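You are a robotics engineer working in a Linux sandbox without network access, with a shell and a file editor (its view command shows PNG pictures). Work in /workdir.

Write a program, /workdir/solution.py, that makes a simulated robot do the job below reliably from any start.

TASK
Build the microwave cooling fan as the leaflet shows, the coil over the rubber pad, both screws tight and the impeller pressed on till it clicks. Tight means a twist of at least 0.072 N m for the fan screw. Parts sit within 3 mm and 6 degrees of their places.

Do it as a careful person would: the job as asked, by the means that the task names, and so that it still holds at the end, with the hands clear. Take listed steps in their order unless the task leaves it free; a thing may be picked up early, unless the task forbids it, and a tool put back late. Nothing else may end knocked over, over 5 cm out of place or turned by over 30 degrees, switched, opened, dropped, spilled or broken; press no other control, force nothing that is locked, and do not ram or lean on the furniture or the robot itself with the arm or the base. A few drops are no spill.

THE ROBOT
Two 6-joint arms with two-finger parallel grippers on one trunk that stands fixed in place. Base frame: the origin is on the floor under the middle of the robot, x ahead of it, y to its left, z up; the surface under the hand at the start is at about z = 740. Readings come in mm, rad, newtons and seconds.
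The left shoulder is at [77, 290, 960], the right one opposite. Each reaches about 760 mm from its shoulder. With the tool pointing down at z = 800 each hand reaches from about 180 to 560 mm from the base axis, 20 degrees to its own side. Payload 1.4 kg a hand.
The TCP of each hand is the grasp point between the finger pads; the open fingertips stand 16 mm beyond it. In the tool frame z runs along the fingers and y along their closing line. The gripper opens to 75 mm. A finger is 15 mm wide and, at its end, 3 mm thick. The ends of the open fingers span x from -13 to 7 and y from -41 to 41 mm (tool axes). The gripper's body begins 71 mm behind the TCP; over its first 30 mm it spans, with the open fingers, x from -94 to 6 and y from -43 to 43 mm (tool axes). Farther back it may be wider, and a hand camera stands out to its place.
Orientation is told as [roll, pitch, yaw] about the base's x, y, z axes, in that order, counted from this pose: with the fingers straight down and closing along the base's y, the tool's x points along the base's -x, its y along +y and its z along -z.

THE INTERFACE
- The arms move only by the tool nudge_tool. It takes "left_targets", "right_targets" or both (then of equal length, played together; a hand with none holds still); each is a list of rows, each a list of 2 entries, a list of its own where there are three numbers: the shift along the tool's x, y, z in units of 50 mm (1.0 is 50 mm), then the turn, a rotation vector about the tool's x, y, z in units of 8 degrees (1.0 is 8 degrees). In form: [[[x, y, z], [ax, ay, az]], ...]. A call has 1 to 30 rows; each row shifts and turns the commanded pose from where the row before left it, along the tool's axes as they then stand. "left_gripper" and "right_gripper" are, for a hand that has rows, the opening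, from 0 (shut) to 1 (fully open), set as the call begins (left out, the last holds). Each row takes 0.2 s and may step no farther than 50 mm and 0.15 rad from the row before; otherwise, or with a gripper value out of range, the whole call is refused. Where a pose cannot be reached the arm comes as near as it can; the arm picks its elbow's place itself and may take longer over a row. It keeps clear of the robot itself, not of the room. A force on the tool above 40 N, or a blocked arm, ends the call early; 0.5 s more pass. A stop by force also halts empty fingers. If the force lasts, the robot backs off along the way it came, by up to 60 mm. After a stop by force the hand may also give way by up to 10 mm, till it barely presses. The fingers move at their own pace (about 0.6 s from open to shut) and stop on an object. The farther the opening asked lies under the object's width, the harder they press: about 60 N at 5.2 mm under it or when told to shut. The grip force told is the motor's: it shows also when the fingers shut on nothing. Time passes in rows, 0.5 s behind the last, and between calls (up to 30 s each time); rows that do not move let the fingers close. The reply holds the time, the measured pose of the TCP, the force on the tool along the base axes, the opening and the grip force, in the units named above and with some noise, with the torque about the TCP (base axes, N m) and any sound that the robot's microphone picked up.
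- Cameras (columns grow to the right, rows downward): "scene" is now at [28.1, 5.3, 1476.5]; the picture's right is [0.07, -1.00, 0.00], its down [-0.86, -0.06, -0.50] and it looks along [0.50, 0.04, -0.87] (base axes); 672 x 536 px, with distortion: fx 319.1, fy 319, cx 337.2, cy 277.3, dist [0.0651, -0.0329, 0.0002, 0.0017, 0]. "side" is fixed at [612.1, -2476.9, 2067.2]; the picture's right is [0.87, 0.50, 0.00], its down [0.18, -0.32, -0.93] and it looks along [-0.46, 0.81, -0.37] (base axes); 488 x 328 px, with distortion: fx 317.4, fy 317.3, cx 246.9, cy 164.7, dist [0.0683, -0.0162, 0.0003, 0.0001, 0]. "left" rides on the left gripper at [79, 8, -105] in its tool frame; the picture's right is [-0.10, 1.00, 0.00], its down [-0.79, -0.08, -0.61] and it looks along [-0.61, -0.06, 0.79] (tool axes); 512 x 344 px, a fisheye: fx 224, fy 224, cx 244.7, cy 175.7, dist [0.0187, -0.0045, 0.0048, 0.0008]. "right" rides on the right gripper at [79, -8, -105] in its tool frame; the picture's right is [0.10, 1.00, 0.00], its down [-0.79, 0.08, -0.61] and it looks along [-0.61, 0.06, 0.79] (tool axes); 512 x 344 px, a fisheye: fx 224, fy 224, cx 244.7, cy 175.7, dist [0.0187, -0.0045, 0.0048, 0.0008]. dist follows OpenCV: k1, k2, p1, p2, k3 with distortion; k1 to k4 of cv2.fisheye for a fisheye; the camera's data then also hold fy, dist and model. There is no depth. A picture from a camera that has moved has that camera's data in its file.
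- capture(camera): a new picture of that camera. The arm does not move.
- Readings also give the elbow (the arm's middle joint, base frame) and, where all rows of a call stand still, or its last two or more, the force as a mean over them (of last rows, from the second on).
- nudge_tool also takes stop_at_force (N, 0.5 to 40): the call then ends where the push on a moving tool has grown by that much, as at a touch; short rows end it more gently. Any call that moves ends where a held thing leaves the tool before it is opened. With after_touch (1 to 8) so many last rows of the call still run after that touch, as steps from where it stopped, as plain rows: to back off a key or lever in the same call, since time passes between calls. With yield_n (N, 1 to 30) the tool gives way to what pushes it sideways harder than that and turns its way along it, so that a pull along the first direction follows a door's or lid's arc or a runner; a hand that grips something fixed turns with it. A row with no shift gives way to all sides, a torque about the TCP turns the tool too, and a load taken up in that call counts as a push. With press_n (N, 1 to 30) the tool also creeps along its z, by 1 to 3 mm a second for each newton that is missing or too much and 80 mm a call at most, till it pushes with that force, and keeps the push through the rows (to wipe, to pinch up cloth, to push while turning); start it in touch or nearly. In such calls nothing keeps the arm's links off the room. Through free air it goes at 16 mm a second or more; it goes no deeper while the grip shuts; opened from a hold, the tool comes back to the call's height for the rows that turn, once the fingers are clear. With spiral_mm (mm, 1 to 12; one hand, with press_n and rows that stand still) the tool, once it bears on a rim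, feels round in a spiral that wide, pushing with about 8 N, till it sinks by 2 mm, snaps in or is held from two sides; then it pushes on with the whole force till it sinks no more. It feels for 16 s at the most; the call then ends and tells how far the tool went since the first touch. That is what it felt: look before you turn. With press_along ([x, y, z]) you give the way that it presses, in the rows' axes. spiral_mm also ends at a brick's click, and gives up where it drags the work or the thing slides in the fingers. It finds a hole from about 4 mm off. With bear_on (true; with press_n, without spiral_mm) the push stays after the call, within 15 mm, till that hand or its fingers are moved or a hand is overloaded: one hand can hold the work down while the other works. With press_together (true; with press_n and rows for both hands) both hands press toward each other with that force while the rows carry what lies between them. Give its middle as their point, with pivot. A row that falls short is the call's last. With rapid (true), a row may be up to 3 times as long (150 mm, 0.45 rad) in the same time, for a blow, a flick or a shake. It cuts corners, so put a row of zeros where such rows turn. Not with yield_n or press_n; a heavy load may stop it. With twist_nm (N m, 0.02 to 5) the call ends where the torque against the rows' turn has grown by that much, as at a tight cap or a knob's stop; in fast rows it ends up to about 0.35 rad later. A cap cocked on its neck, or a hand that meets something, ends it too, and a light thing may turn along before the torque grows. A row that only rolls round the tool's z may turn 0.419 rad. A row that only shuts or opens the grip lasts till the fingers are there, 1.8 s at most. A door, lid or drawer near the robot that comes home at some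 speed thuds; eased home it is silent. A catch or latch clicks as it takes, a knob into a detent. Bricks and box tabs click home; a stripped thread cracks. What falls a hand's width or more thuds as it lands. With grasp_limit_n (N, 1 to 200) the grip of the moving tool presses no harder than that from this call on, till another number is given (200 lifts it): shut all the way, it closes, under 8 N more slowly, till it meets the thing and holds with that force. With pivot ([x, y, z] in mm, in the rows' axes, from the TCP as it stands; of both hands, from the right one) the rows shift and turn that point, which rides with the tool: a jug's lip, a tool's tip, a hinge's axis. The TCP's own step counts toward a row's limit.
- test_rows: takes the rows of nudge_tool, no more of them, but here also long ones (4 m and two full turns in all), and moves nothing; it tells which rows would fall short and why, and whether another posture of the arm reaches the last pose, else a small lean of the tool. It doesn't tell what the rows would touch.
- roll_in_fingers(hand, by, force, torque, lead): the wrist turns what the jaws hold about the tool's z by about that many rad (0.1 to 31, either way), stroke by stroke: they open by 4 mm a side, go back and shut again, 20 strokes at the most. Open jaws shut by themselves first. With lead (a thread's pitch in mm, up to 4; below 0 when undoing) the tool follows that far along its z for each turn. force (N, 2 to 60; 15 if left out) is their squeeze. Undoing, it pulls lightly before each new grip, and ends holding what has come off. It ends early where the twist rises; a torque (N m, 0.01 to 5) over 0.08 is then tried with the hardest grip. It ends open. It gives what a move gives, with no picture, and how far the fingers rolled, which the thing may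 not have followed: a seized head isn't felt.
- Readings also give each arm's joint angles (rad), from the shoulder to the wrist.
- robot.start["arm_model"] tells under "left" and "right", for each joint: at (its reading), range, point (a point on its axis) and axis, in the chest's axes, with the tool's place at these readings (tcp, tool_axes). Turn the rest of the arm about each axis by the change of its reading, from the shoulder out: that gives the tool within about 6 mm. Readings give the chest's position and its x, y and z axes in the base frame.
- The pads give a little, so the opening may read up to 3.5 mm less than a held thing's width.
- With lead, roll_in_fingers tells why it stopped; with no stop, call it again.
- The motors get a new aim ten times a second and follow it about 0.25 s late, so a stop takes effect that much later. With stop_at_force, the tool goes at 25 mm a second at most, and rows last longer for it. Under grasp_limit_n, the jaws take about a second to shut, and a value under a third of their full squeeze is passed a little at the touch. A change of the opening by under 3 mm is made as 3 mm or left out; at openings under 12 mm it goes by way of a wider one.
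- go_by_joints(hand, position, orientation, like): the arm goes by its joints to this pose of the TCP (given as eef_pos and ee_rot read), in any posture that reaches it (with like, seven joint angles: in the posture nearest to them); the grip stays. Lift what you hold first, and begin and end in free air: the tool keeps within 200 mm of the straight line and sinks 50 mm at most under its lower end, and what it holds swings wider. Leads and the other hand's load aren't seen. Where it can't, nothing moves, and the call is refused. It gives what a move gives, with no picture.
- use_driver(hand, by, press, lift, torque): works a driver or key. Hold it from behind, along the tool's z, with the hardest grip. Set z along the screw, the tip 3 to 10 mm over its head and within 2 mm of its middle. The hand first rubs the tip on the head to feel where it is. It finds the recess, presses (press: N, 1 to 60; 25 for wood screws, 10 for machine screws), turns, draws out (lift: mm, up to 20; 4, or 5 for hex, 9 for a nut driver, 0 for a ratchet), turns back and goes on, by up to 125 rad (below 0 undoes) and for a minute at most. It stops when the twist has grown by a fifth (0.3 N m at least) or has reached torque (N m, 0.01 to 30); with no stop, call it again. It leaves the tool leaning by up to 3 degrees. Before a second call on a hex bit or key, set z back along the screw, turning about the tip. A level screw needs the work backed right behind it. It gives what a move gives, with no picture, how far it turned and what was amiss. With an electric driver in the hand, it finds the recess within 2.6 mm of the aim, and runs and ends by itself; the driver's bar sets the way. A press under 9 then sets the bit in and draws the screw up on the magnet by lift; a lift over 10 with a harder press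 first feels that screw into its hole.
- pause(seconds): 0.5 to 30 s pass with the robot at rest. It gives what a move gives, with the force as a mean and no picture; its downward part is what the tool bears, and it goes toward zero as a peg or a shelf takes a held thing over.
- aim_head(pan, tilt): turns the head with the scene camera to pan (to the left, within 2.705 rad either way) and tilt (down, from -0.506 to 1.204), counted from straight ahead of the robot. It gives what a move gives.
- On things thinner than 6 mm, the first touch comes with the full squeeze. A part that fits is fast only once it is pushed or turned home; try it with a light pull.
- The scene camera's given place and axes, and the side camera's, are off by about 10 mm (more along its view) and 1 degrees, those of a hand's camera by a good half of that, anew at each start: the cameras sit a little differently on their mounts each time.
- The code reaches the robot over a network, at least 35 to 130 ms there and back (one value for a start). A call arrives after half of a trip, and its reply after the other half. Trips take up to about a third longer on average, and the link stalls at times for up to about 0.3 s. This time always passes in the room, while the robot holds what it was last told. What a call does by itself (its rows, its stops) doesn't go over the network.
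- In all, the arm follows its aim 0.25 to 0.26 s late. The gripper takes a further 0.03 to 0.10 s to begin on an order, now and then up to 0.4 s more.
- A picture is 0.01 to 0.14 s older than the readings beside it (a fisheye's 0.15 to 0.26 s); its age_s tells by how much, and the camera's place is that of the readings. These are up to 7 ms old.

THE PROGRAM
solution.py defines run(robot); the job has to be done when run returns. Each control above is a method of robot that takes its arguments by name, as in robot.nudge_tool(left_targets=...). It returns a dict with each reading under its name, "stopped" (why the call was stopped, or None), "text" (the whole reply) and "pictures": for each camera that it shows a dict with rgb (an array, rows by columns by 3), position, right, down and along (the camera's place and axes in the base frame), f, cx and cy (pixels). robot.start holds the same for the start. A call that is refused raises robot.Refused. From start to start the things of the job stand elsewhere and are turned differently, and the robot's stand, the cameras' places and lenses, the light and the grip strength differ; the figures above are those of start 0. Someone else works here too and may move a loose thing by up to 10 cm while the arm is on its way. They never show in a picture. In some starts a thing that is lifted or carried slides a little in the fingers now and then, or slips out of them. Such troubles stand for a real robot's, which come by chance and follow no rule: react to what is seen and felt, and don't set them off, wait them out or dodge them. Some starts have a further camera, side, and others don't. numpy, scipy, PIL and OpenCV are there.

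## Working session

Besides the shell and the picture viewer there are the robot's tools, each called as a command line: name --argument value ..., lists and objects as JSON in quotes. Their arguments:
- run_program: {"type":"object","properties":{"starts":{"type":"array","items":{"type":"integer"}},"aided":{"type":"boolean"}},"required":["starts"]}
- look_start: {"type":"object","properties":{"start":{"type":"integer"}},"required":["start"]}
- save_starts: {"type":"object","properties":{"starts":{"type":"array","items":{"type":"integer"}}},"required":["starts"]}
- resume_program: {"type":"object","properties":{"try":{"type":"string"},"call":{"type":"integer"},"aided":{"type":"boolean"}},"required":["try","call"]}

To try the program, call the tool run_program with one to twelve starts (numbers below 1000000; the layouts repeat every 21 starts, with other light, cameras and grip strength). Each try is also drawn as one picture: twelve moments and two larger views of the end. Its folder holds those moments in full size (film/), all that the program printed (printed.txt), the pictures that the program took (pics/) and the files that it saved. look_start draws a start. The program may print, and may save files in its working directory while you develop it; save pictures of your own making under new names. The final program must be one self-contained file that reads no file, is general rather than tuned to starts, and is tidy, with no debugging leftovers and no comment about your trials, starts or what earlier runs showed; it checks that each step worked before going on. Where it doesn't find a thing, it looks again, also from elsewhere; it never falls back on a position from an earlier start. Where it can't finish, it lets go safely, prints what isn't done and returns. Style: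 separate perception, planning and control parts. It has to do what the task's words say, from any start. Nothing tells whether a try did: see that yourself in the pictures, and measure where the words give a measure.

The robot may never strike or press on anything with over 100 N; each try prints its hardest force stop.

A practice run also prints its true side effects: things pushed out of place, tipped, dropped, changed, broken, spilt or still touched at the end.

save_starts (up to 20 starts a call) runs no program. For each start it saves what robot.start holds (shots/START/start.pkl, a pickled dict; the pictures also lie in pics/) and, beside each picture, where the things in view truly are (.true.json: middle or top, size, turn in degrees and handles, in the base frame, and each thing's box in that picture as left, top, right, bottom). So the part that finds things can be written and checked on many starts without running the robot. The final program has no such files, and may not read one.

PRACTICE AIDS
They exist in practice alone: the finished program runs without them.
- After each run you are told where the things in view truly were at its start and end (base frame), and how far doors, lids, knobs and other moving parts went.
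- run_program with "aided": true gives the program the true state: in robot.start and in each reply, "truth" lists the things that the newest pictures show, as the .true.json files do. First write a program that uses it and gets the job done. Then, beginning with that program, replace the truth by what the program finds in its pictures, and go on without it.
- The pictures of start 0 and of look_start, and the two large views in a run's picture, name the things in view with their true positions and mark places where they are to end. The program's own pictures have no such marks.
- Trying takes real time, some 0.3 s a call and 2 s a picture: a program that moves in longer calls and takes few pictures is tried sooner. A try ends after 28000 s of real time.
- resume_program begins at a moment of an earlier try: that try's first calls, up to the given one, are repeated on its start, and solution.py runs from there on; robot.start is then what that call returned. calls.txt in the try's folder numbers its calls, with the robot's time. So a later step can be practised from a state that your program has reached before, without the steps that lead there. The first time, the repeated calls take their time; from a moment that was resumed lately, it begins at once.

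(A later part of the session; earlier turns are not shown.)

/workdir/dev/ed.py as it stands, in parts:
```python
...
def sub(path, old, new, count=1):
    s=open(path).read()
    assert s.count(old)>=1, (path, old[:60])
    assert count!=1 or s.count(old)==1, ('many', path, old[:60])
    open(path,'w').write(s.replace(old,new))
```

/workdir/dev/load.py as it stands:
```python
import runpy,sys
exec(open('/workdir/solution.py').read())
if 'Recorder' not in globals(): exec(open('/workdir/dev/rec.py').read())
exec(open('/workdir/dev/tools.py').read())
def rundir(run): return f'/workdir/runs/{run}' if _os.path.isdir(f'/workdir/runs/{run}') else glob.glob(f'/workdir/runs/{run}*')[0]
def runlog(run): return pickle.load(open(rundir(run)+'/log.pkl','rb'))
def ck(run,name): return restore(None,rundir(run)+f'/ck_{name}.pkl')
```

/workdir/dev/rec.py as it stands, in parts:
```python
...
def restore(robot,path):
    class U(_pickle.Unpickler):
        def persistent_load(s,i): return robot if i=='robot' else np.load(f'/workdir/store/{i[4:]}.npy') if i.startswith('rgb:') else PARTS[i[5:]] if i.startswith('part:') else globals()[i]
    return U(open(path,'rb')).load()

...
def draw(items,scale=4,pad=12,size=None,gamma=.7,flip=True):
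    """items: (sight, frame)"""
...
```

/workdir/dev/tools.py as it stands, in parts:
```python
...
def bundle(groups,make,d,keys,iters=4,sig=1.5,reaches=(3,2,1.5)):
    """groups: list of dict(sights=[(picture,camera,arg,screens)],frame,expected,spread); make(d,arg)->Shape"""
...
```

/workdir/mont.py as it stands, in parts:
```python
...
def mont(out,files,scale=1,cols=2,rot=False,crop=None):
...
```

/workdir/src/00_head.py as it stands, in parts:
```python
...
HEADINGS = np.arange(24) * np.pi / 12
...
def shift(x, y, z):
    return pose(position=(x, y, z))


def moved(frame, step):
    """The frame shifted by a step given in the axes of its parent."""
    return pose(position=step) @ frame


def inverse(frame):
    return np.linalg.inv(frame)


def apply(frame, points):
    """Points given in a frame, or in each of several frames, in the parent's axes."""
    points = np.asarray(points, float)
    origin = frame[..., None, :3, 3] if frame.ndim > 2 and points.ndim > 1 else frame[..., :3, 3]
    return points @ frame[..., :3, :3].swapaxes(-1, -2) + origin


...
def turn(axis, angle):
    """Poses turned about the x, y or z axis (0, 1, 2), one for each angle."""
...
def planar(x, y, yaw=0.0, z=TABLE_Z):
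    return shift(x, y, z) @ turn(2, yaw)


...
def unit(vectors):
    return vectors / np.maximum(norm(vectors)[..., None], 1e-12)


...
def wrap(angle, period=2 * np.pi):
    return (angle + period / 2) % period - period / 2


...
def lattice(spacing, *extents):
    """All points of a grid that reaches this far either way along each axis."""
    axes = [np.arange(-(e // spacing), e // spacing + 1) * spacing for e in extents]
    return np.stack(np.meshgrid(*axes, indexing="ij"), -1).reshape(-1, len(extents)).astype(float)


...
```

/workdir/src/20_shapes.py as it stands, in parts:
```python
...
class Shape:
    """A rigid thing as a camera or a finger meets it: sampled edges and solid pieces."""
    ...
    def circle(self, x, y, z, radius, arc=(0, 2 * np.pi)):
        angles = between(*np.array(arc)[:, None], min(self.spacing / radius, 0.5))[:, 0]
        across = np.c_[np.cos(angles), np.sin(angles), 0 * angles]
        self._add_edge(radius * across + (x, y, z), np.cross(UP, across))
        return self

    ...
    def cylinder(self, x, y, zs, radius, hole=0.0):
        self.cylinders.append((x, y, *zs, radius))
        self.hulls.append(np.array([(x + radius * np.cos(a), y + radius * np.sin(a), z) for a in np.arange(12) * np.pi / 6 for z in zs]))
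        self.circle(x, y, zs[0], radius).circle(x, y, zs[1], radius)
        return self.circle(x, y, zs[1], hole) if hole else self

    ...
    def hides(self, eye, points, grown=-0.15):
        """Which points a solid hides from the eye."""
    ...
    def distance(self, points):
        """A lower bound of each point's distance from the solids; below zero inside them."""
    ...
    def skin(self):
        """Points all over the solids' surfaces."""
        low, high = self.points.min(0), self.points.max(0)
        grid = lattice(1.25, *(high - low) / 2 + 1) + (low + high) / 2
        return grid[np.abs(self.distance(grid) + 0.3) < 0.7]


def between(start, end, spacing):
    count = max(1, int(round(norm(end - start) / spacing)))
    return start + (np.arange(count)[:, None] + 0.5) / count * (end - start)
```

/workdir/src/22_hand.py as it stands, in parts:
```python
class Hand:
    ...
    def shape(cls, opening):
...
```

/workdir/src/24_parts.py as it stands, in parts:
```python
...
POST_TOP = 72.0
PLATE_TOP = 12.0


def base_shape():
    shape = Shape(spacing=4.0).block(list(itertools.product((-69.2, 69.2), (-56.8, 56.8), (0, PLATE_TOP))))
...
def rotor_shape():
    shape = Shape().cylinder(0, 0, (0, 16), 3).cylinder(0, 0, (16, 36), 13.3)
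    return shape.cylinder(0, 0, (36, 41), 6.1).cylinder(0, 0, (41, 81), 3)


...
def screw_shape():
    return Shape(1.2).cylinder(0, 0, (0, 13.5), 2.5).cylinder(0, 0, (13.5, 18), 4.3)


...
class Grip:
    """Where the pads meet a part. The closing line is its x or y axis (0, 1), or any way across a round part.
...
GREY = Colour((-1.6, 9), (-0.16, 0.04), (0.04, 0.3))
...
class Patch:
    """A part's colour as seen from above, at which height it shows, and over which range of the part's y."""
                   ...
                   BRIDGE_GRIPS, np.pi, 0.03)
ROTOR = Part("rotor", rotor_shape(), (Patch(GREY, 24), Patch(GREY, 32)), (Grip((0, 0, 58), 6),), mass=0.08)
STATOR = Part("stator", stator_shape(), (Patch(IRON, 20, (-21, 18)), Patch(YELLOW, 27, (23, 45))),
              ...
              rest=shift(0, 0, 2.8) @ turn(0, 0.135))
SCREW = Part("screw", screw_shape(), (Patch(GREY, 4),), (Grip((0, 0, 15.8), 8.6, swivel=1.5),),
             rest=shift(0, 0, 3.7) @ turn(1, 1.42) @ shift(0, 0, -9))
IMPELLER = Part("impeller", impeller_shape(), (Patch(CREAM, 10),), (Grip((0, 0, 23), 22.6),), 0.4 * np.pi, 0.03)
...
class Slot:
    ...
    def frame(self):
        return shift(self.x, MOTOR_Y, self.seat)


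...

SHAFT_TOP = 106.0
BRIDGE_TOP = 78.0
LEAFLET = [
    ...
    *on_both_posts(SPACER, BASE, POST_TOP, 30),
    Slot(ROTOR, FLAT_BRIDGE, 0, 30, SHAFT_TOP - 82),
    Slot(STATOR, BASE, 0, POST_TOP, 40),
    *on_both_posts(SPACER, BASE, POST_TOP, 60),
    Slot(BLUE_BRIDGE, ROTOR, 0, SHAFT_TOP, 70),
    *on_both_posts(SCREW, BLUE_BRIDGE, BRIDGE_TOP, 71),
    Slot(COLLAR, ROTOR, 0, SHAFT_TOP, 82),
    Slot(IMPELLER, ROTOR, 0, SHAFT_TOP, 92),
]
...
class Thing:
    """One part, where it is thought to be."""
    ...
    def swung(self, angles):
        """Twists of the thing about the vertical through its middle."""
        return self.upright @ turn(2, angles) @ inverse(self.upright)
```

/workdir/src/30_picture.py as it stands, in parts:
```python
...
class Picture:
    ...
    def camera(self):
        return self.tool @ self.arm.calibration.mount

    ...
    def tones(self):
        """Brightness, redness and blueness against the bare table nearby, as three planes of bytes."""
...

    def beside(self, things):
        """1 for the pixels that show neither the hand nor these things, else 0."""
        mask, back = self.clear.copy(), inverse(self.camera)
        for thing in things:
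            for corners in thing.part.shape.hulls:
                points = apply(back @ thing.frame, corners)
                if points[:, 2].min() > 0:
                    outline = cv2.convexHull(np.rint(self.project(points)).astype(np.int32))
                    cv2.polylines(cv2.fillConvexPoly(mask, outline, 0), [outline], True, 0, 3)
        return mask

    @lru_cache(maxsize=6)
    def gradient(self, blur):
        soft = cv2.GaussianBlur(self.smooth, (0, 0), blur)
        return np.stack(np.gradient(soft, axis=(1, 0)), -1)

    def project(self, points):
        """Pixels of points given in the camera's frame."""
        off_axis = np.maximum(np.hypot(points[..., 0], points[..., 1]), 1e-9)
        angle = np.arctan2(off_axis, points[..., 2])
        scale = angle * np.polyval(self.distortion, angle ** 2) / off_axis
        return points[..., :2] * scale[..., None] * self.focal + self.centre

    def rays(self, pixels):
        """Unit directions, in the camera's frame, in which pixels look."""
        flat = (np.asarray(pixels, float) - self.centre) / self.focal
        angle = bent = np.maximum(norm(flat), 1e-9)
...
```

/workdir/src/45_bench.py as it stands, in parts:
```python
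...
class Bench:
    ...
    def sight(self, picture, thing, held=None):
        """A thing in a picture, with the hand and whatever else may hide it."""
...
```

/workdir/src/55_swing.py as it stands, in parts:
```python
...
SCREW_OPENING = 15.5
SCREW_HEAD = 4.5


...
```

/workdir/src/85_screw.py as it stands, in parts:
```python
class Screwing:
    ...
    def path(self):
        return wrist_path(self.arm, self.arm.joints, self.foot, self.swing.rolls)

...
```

View /workdir/v/a.png

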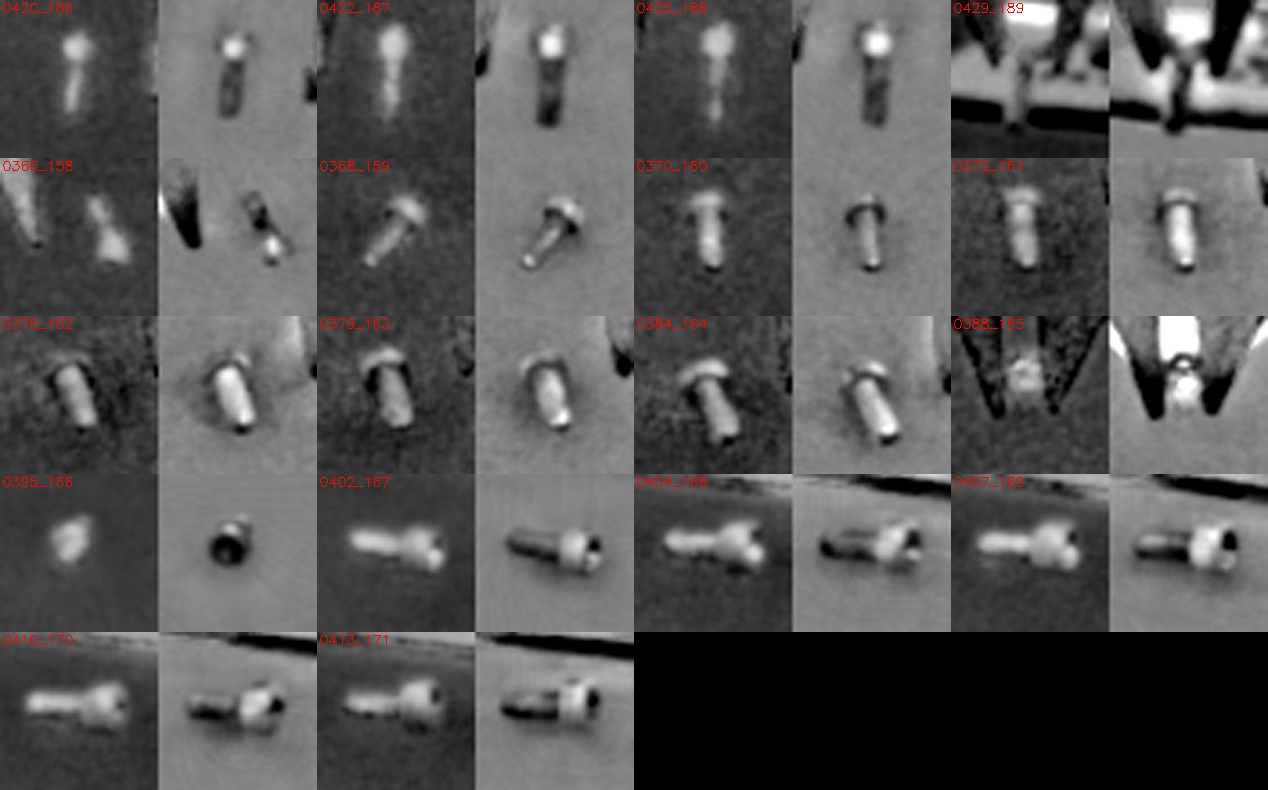

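```bash
cd /workdir && cat > dev/d4.py <<'E'
exec(open('/workdir/dev/load.py').read())
def facets(shape):
    out=[]
    for x,y,low,high,radius in shape.cylinders:
        angles=between(np.zeros(1),np.full(1,2*np.pi),1/radius)[:,0]
        out+=[(x+radius*np.cos(a),y+radius*np.sin(a),z,np.cos(a),np.sin(a),0) for a in angles for z in between(np.full(1,low),np.full(1,high),1.0)[:,0]]
        out+=[(x+u,y+v,z,0,0,s) for u,v in lattice(1,radius,radius) if np.hypot(u,v)<radius for z,s in ((low,-1),(high,1))]
    return np.hsplit(np.array(out),2)
def gleam(sight,frame,steps):
    points,normals=facets(sight.shape); eye=apply(inverse(frame),sight.camera[:3,3])
    ways=unit(eye-points); facing=(ways*normals).sum(1)
    mirrored=(2*facing[:,None]*normals-ways)@frame[2,:3]
    w=facing*np.clip(.5+2*mirrored,0,1)*(facing>0)*~sight.shape.hides(eye,points)
    points,w=points[w>0],w[w>0]
    back=inverse(sight.camera); p=sight.picture
    px=p.project(apply(back@frame,points)+(steps@back[:3,:3].T)[:,None]).astype(np.float32)
    if not hasattr(p,'pale'): p.pale=np.clip((p.tones[2].astype(np.float32)-p.tones[1]-22)/16,-1,1)*p.clear
    return cv2.remap(p.pale,px,None,cv2.INTER_LINEAR)@w, w.sum()
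def best(sights,thing,reach):
    steps=lattice(1.0,reach,reach,0); starts=thing.frame@thing.swung(HEADINGS)
    S=np.array([sum(gleam(s,f,steps)[0] for s in sights) for f in starts]); i,j=np.unravel_index(S.argmax(),S.shape)
    f=moved(starts[i],steps[j]); other=S[np.abs(wrap(HEADINGS-HEADINGS[i]))>1].max()
    t=Thing(SCREW,f); steps=lattice(.25,1,1,0); starts=f@t.swung(np.arange(-4,5)*.045)
    S=np.array([sum(gleam(s,f,steps)[0] for s in sights) for f in starts]); i,j=np.unravel_index(S.argmax(),S.shape)
    f=moved(starts[i],steps[j]); return f,S.max(),other,sum(gleam(s,f,steps[:1])[1] for s in sights)
if __name__=='__main__':
  SCREW.shape=Shape(1.2).cylinder(0,0,(0,13),2.1).cylinder(0,0,(13,18),4.1); SCREW.rest=shift(0,0,3.6)@turn(1,1.38)@shift(0,0,-9)
  ims=[]; G=[]
  for run in ('019_start8','019_start9'):
    for f in sorted(glob.glob(f'runs/{run}/seen/*.pkl'))[-15:]:
        tag,s,fit,before=restore(None,f)
        if 'resight screw' in tag:
            s.shape=SCREW.shape; m=apply(fit.frame,(0,0,9)); t0=time.time()
            F,sc,other,tot=best([s],Thing(SCREW,planar(*m[:2])@SCREW.rest),9)
            print(f[-12:-4],apply(F,(0,0,9)),'dir %.0f'%np.degrees(np.arctan2(F[1,2],F[0,2])),'score %.0f other %.0f of %.0f'%(sc,other,tot),'%.2fs'%(time.time()-t0))
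            ims.append(draw([(s,F)],size=250)); G.append((s,F))
  mont('v/a.png',ims[:20],1,6)
  groups=[dict(sights=[(s.picture,s.camera,0,s.screens)],frame=F,expected=F,spread=(1,1,1,.03,.03,.001)) for s,F in G]
  bundle(groups,lambda d,a:Shape(1.2).cylinder(0,0,(0,d['L']),d['r']).cylinder(0,0,(d['L'],d['H']),d['R']),dict(L=13,r=2.1,H=18,R=4.1),['L','r','H','R'],iters=6,sig=.7,reaches=(2,1.5,1.5))
E
rm -f v/a.png; python dev/d4.py
```

```text
0420_186 [414.1  -48.87 743.6 ] dir 105 score 40 other 27 of 63 0.11s
0422_187 [412.08 -45.72 743.6 ] dir 105 score 41 other 27 of 63 0.11s
0425_188 [412.41 -46.72 743.6 ] dir 105 score 31 other 10 of 63 0.11s
0366_158 [585.51  65.1  743.6 ] dir -68 score 43 other 29 of 61 0.11s
0368_159 [583.59  67.13 743.6 ] dir -68 score 25 other 12 of 63 0.11s
0370_160 [585.07  62.94 743.6 ] dir -65 score 41 other 17 of 54 0.11s
0372_161 [584.95  64.37 743.6 ] dir -65 score 30 other 10 of 49 0.11s
0376_162 [584.81  65.06 743.6 ] dir 120 score 8 other 7 of 18 0.11s
0379_163 [585.7   61.26 743.6 ] dir -63 score 25 other 6 of 51 0.11s
0384_164 [585.07  63.29 743.6 ] dir -70 score 33 other 6 of 49 0.12s
0395_166 [340.25  16.76 743.6 ] dir -98 score 13 other 10 of 23 0.12s
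0402_167 [637.77 -25.65 743.6 ] dir -93 score 38 other 32 of 45 0.11s
0404_168 [640.52 -25.96 743.6 ] dir -93 score 30 other 12 of 45 0.12s
0407_169 [641.15 -24.64 743.6 ] dir -82 score 37 other 21 of 48 0.12s
0410_170 [640.4  -25.38 743.6 ] dir -82 score 35 other 16 of 49 0.12s
0413_171 [641.42 -24.6  743.6 ] dir -85 score 27 other 7 of 49 0.12s
quality 0.51 L=13.05(0.11) r=2.21(0.03) H=17.23(0.11) R=4.33(0.04)
```

View /workdir/v/a.png

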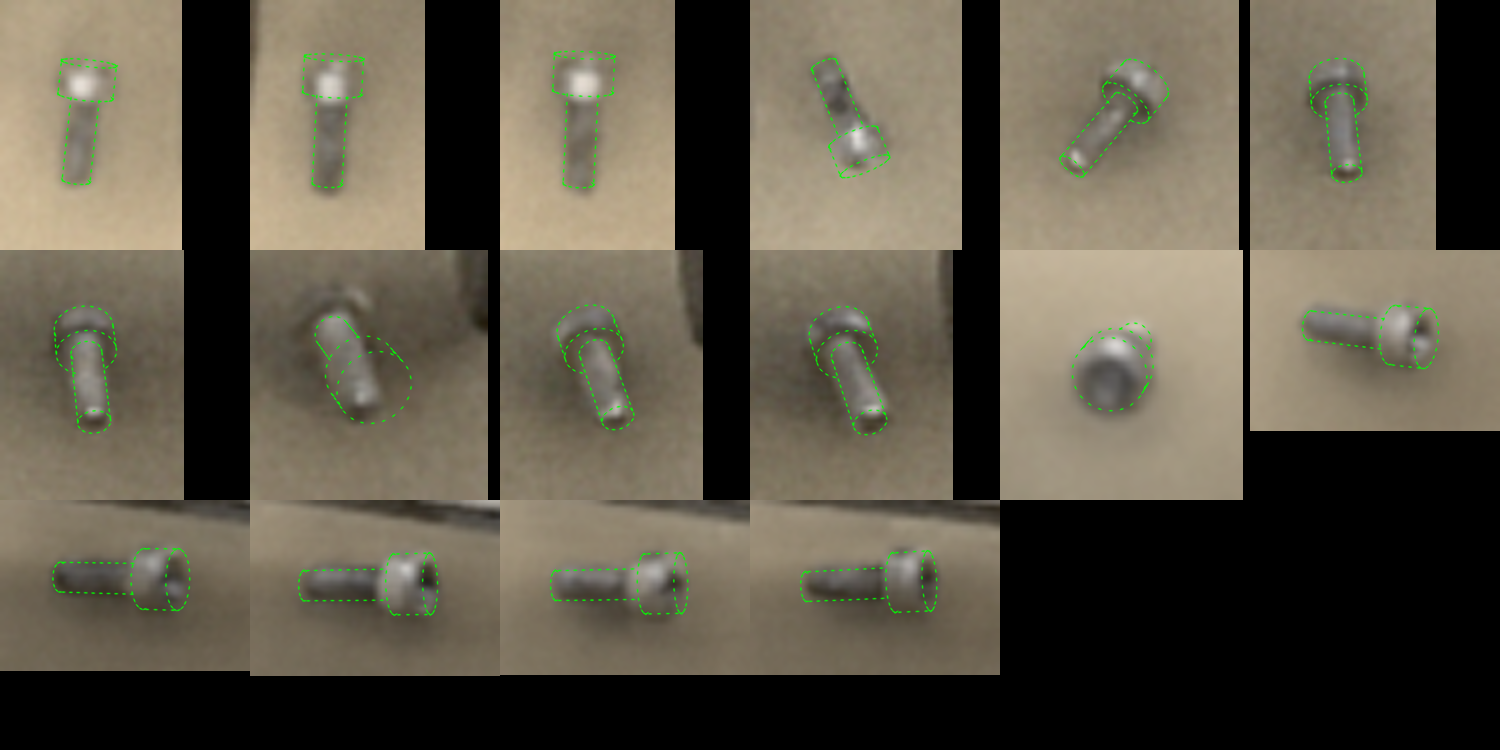

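```bash
cd /workdir && cat > dev/d5.py <<'E'
exec(open('/workdir/dev/load.py').read())
def rotor(d,a):
    s=Shape().cylinder(0,0,(0,d['z0']),d['r']).cylinder(0,0,(d['z0'],d['z1']),d['c1']).cylinder(0,0,(d['z1'],d['z2']),d['R'])
    return s.cylinder(0,0,(d['z2'],d['z3']),d['c2']).cylinder(0,0,(d['z3'],d['H']),d['r'])
groups=[]
for f in sorted(glob.glob('runs/019_start[3589]/seen/*.pkl')):
    if int(f[-12:-8])<150: continue
    try: tag,s,fit,before=restore(None,f)
    except Exception as e: continue
    if tag=='resight rotor' or (tag=='held rotor' and 'start3' not in f):
        groups.append(dict(sights=[(s.picture,s.camera,0,s.screens)],frame=fit.frame,expected=fit.frame,spread=(2,2,2,.02,.02,.001),tag=tag))
print(len(groups))
d=bundle(groups,rotor,dict(z0=13,z1=16,z2=36,z3=42,H=81.5,r=3,c1=6,c2=6.1,R=13.3),['z0','z1','z2','z3','H','r','c1','c2','R'],iters=8,sig=1.5,reaches=(3,2,1.5))
mont('v/a.png',[draw([(g['S'][0],g['frame'])],size=420) for g in groups[::max(1,len(groups)//10)]][:10],1,5)
E
rm -f v/a.png; python dev/d5.py
```

```text
22
quality 0.65 z0=13.00(1.50) z1=16.12(0.39) z2=35.29(0.37) z3=42.79(0.37) H=78.85(0.38) r=3.08(0.03) c1=6.00(1.50) c2=6.20(0.04) R=13.39(0.05)
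```

View /workdir/v/a.png

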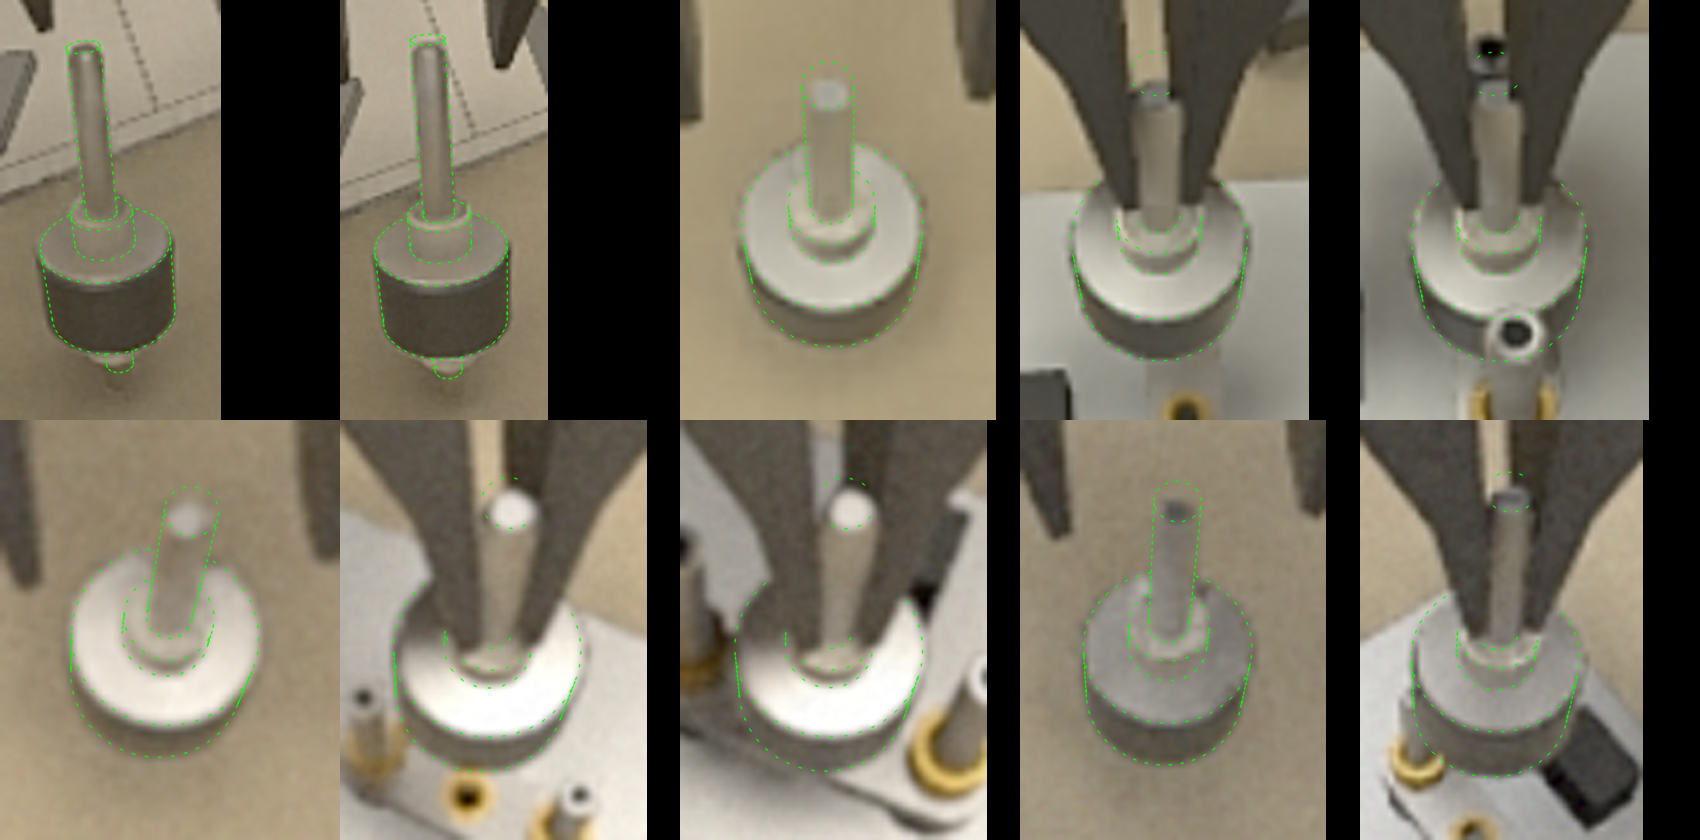

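```bash
cd /workdir && sed -i "s/frame=fit.frame,expected=fit.frame,spread=(2,2,2,.02,.02,.001)/frame=fit.frame@shift(0,0,-6),expected=fit.frame@shift(0,0,-6),spread=(4,4,4,.02,.02,.001)/; s/dict(z0=13,z1=16,z2=36,z3=42,H=81.5/dict(z0=13,z1=22,z2=42,z3=50,H=82/" dev/d5.py && rm -f v/a.png; python dev/d5.py
```

```text
22
quality 0.67 z0=13.00(1.50) z1=22.00(1.50) z2=40.96(0.15) z3=48.46(0.19) H=79.37(0.31) r=3.11(0.03) c1=7.36(0.14) c2=6.28(0.04) R=13.46(0.06)
```

View /workdir/v/a.png

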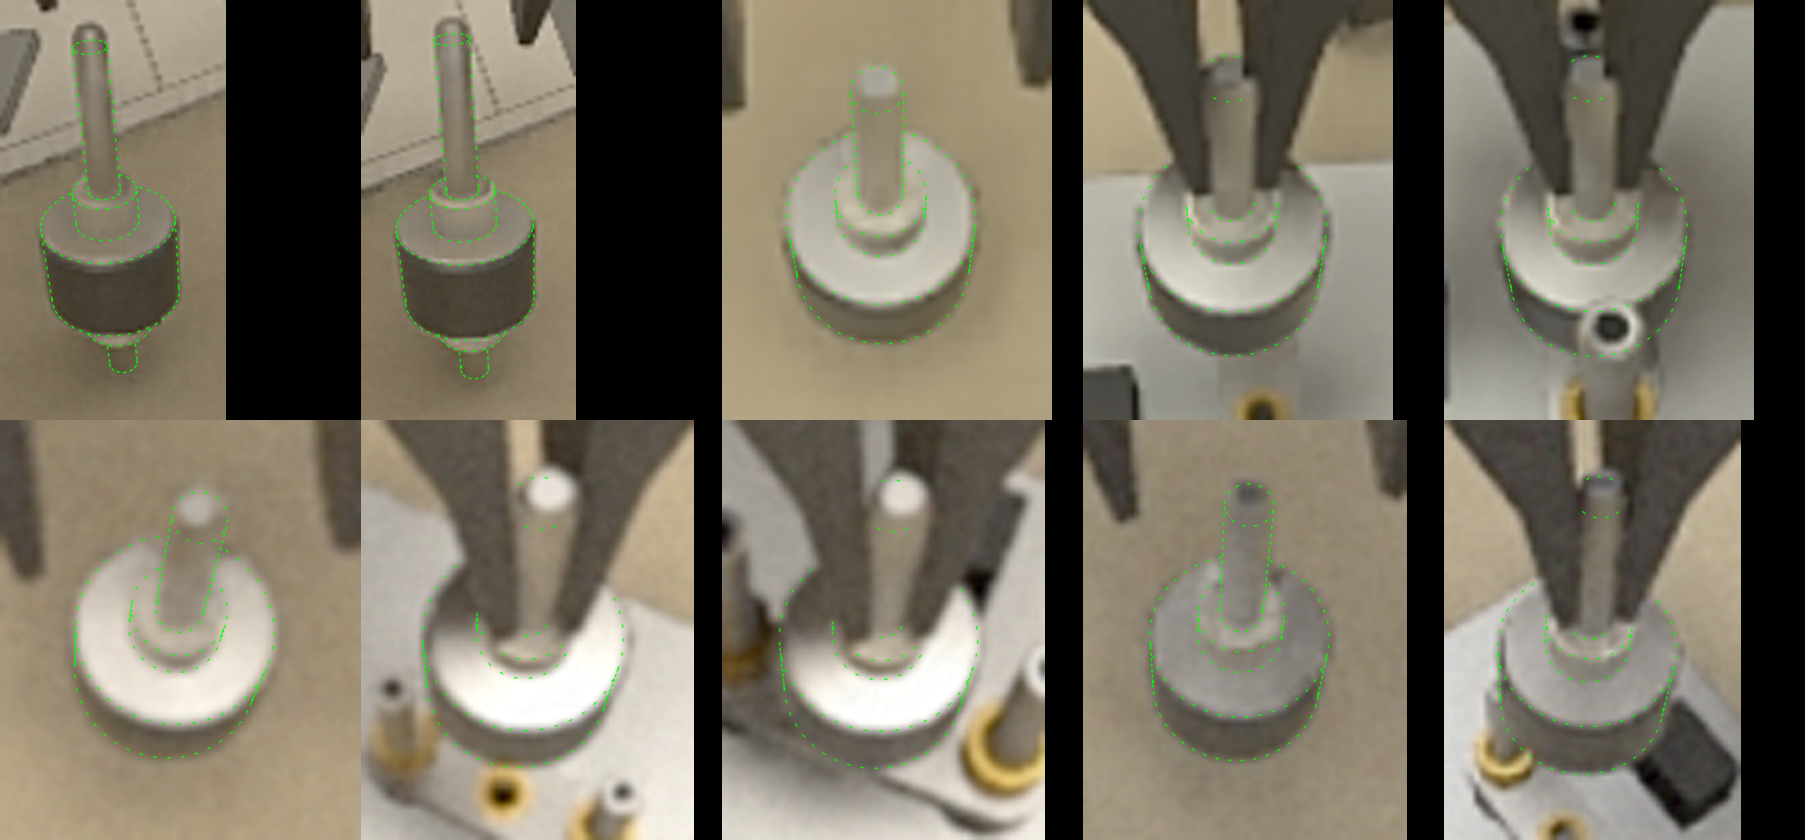

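```bash
cd /workdir && cat dev/ed.py dev/fake.py && cat > /tmp/e1.py <<'E'
import sys; sys.path.insert(0,'/workdir/dev')
from ed import sub
P='src/24_parts.py'
sub(P,'''    shape = Shape().cylinder(0, 0, (0, 16), 3).cylinder(0, 0, (16, 36), 13.3)
    return shape.cylinder(0, 0, (36, 41), 6.1).cylinder(0, 0, (41, 81), 3)''','''    shape = Shape().circle(0, 0, 81.5, 2.2)
    for zs, radius in (((0, 13), 3), ((13, 21), 6.3), ((21, 41), 13.4), ((41, 48.5), 6.25), ((48.5, 80.6), 3.05)):
        shape.cylinder(0, 0, zs, radius)
    return shape''')
sub(P,"(0, 13.5), 2.5).cylinder(0, 0, (13.5, 18), 4.3)","(0, SHANK), 2.2).cylinder(0, 0, (SHANK, SHANK + SCREW_HEAD), 4.3)")
sub(P,"PLATE_TOP = 12.0\n","PLATE_TOP = 12.0\nSHANK = 13.0\nSCREW_HEAD = 4.6\n")
sub('src/55_swing.py',"SCREW_HEAD = 4.5\n","")
sub(P,"(Patch(GREY, 24), Patch(GREY, 32))","(Patch(GREY, 28), Patch(GREY, 37))")
sub(P,"Grip((0, 0, 58), 6)","Grip((0, 0, 60), 6)")
sub(P,"(Grip((0, 0, 15.8), 8.6, swivel=1.5),),\n             rest=shift(0, 0, 3.7) @ turn(1, 1.42)","(Grip((0, 0, 15.3), 8.6, swivel=1.5),),\n             rest=shift(0, 0, 3.6) @ turn(1, 1.38)")
sub(P,"SHAFT_TOP = 106.0\nBRIDGE_TOP = 78.0","SHAFT_TOP = 98.5\nBRIDGE_TOP = 76.0")
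sub(P,"30, SHAFT_TOP - 82)","30, 17)")
sub(P,"POST_TOP, 40)","POST_TOP, 39)")
sub(P,"POST_TOP, 60)","POST_TOP, 58)")
sub(P,"SHAFT_TOP, 70)","SHAFT_TOP, 68)")
sub(P,"BRIDGE_TOP, 71)","BRIDGE_TOP, POST_TOP)")
sub(P,"SHAFT_TOP, 82)","SHAFT_TOP, 80)")
sub(P,"SHAFT_TOP, 92)","SHAFT_TOP, 90)")
P='src/20_shapes.py'
sub(P,'''        return grid[np.abs(self.distance(grid) + 0.3) < 0.7]
''','''        return grid[np.abs(self.distance(grid) + 0.3) < 0.7]

    @cached_property
    def facets(self):
        """Points and normals on the cylinders, one for each square mm."""
        out = []
        for x, y, low, high, radius in self.cylinders:
            for angle in np.linspace(0, 2 * np.pi, round(2 * np.pi * radius), endpoint=False):
                u, v = np.cos(angle), np.sin(angle)
                out += [(x + radius * u, y + radius * v, z, u, v, 0) for z in np.arange(low + 0.5, high)]
            out += [(x + u, y + v, z, 0, 0, way) for u, v in lattice(1, radius, radius)
                    if np.hypot(u, v) < radius for z, way in ((low, -1), (high, 1))]
        return np.hsplit(np.array(out), 2)
''')
P='src/30_picture.py'
sub(P,'''    def beside(self, things):''','''    @lru_cache(maxsize=6)
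    def paleness(self):
        """From -1 for the tint of the table round about to 1 for that of steel that mirrors the ceiling."""
        tint = np.clip(self.tones[2] - self.tones[1].astype(np.float32) + 128, 0, 255)
        table = np.clip(cv2.medianBlur(tint.astype(np.uint8), 41), 110, 146)
        return np.clip((tint - table - 20) / 16, -1, 1) * self.clear

    def beside(self, things):''')
s=open(P).read()
s+='''

def gleam(sight, frame, steps):
    """How much paleness a steel shape explains, for each shift: it is pale where it mirrors what is above."""
    points, normals = sight.shape.facets
    eye, back = apply(inverse(frame), sight.camera[:3, 3]), inverse(sight.camera)
    ways = unit(eye - points)
    facing = (ways * normals).sum(1)
    upward = (2 * facing[:, None] * normals - ways) @ sight.up @ frame[:3, :3].T[:, 0] if False else (2 * facing[:, None] * normals - ways) @ (sight.up @ frame[:3, :3])
    weights = np.maximum(facing, 0) * np.clip(0.5 + 2 * upward, 0, 1) * ~sight.shape.hides(eye, points)
    spots = apply(back @ frame, points[weights > 0]) + (steps @ back[:3, :3].T)[:, None]
    shown = cv2.remap(sight.picture.paleness(), sight.picture.project(spots).astype(np.float32), None, cv2.INTER_LINEAR)
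    return shown @ weights[weights > 0] / (weights.sum() * 0 + 1)
'''
E
echo
```

```text
import re
def sub(path, old, new, count=1):
    s=open(path).read()
    assert s.count(old)>=1, (path, old[:60])
    assert count!=1 or s.count(old)==1, ('many', path, old[:60])
    open(path,'w').write(s.replace(old,new))
"""smoke test: kinematic robot without physics; perception runs on stale pictures and its results are overridden"""
exec(open('/workdir/dev/load.py').read())
import copy
START=pickle.load(open('/workdir/shots/1/start.pkl','rb'))
class Fake:
    class Refused(Exception): pass
    def __init__(s): s.start=START; s.state={k:v for k,v in START.items() if k!='pictures'}; s.aim={}; s.q={}; s.arms={}; s.t=0; s.width=0; s.n=0; s.truth=[]
    def put(s,h,aim):
        a=s.arms[h]; k=a.kinematics; c,m=k.solve(aim)
        if m<-.02: print('  fake: margin',m,c)
        q=s.q.get(h,a.motors); f=a.slack.friction(q); mid=c-a.slack.lead(q); q=np.clip(q,mid-f,mid+f); low=Hand.lowest(a.calibration.tool(q-Arm.WIND_UP*np.clip(c-q+.02*SHOULDER,-.08,.08)),20)-TABLE_Z; q=q-SHOULDER*min(low,0)/k.jacobian(q)[2,1]; s.q[h]=q; s.aim[h]=aim; T=k.forward(q)
        J=np.zeros(7); J[k.REAL_JOINTS]=k.sign*(q-k.mirror_at)
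        s.state.update({h+'_eef_pos':T[:3,3].tolist(),h+'_ee_rot':Rotation.from_matrix((T@TOOL_DOWN)[:3,:3]).as_euler('xyz').tolist(),h+'_joint angles':J.tolist()})
    def reply(s): s.n+=1; return dict(s.state,t=s.t,stopped=None,text='')
    def nudge_tool(s,**k):
        for h in SIDES:
            rows=k.get(h+'_targets',[]); assert len(rows)<=30
            for d,r in rows:
                assert norm(np.array(d))<=1+2*k.get('rapid',0) and norm(np.array(r))*np.radians(8)<=.15+.3*k.get('rapid',0)
                s.put(h,s.aim.get(h,s.arms[h].aim)@from_twist(np.r_[np.array(d)*50,np.array(r)*np.radians(8)])); s.t+=.2
            if h+'_gripper' in k: s.state[h+'_gripper_width']=max(75*k[h+'_gripper'],s.width)
        s.t+=.6; return s.reply()
    def go_by_joints(s,hand,position,orientation): s.put(hand,pose(Rotation.from_euler('xyz',orientation).as_matrix(),position)@TOOL_DOWN); return s.reply()
    def capture(s,camera): s.n+=1; s.t+=.2; return dict(pictures=START['pictures'],text='',stopped=None)
def stub(cls,name,result):
    real=getattr(cls,name)
    def f(self,*a,**k): r=result(self,*a,**k); real(self,*a,**k); return r() if callable(r) else r
    setattr(cls,name,f)
def keep(o,attr):
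    v=getattr(o,attr).copy()
    def back(): setattr(o,attr,v); return v
    return back
def fake_crew(layout):
    Fitting.PRESS=5.5
    robot=Fake(); crew=Crew(robot); arms,b,T=ck(f'016_start{layout}','bench'); A,P,_=ck(f'016_start{layout}','survey')
    for a in crew.arms: robot.arms[a.side]=a; a.calibration.values=arms[a.side].calibration.values; a.calibration.table_tint=arms[a.side].calibration.table_tint; robot.aim[a.side]=a.aim
    for p in P: p.arm=robot.arms[p.arm.side]; p._values=None
    crew.bench=b; crew.pictures=P
    def rs(s,thing,p,reach=9): return thing.frame
    global pick; real=pick
    def pick(crew,g): robot.width=g.grip.width-1.5; return real(crew,g)
    stub(Bench,'resight',rs); stub(Bench,'sight_base',lambda s,*a:keep(s.base,'frame')); stub(Load,'resight',lambda s,p:keep(s,'in_hand')); stub(Bench,'sight_built',lambda s,p,b,t,*a:(lambda k:lambda:(k(),(Fit(t.frame,0,1,99),1))[1])(keep(t,'frame')))
    stub(Bench,'sight_screw',lambda s,p,b,t:keep(t,'frame'))
    for a in crew.arms: a.resynchronise(); a.follow(joint_line(a.joints,crew.posture(a,*crew.WAITING)))
    return robot,crew
if __name__=='__main__':
    _os.makedirs('/tmp/fake',exist_ok=True); _os.chdir('/tmp/fake'); say=print if len(sys.argv)>3 else lambda *a:None
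    robot,crew=fake_crew(int(sys.argv[1]))
    for slot in LEAFLET[:int(sys.argv[2])]:
        try:
            fill(crew,slot)
            if slot.part is SCREW: robot.width=7; Screwing(crew,crew.bench.built[-1]).run()
        except Failed as e: print('FAILED',e); break
        print(slot.part.name,'t %.0f calls %d cpu %.0f'%(robot.t,robot.n,time.process_time()))
```

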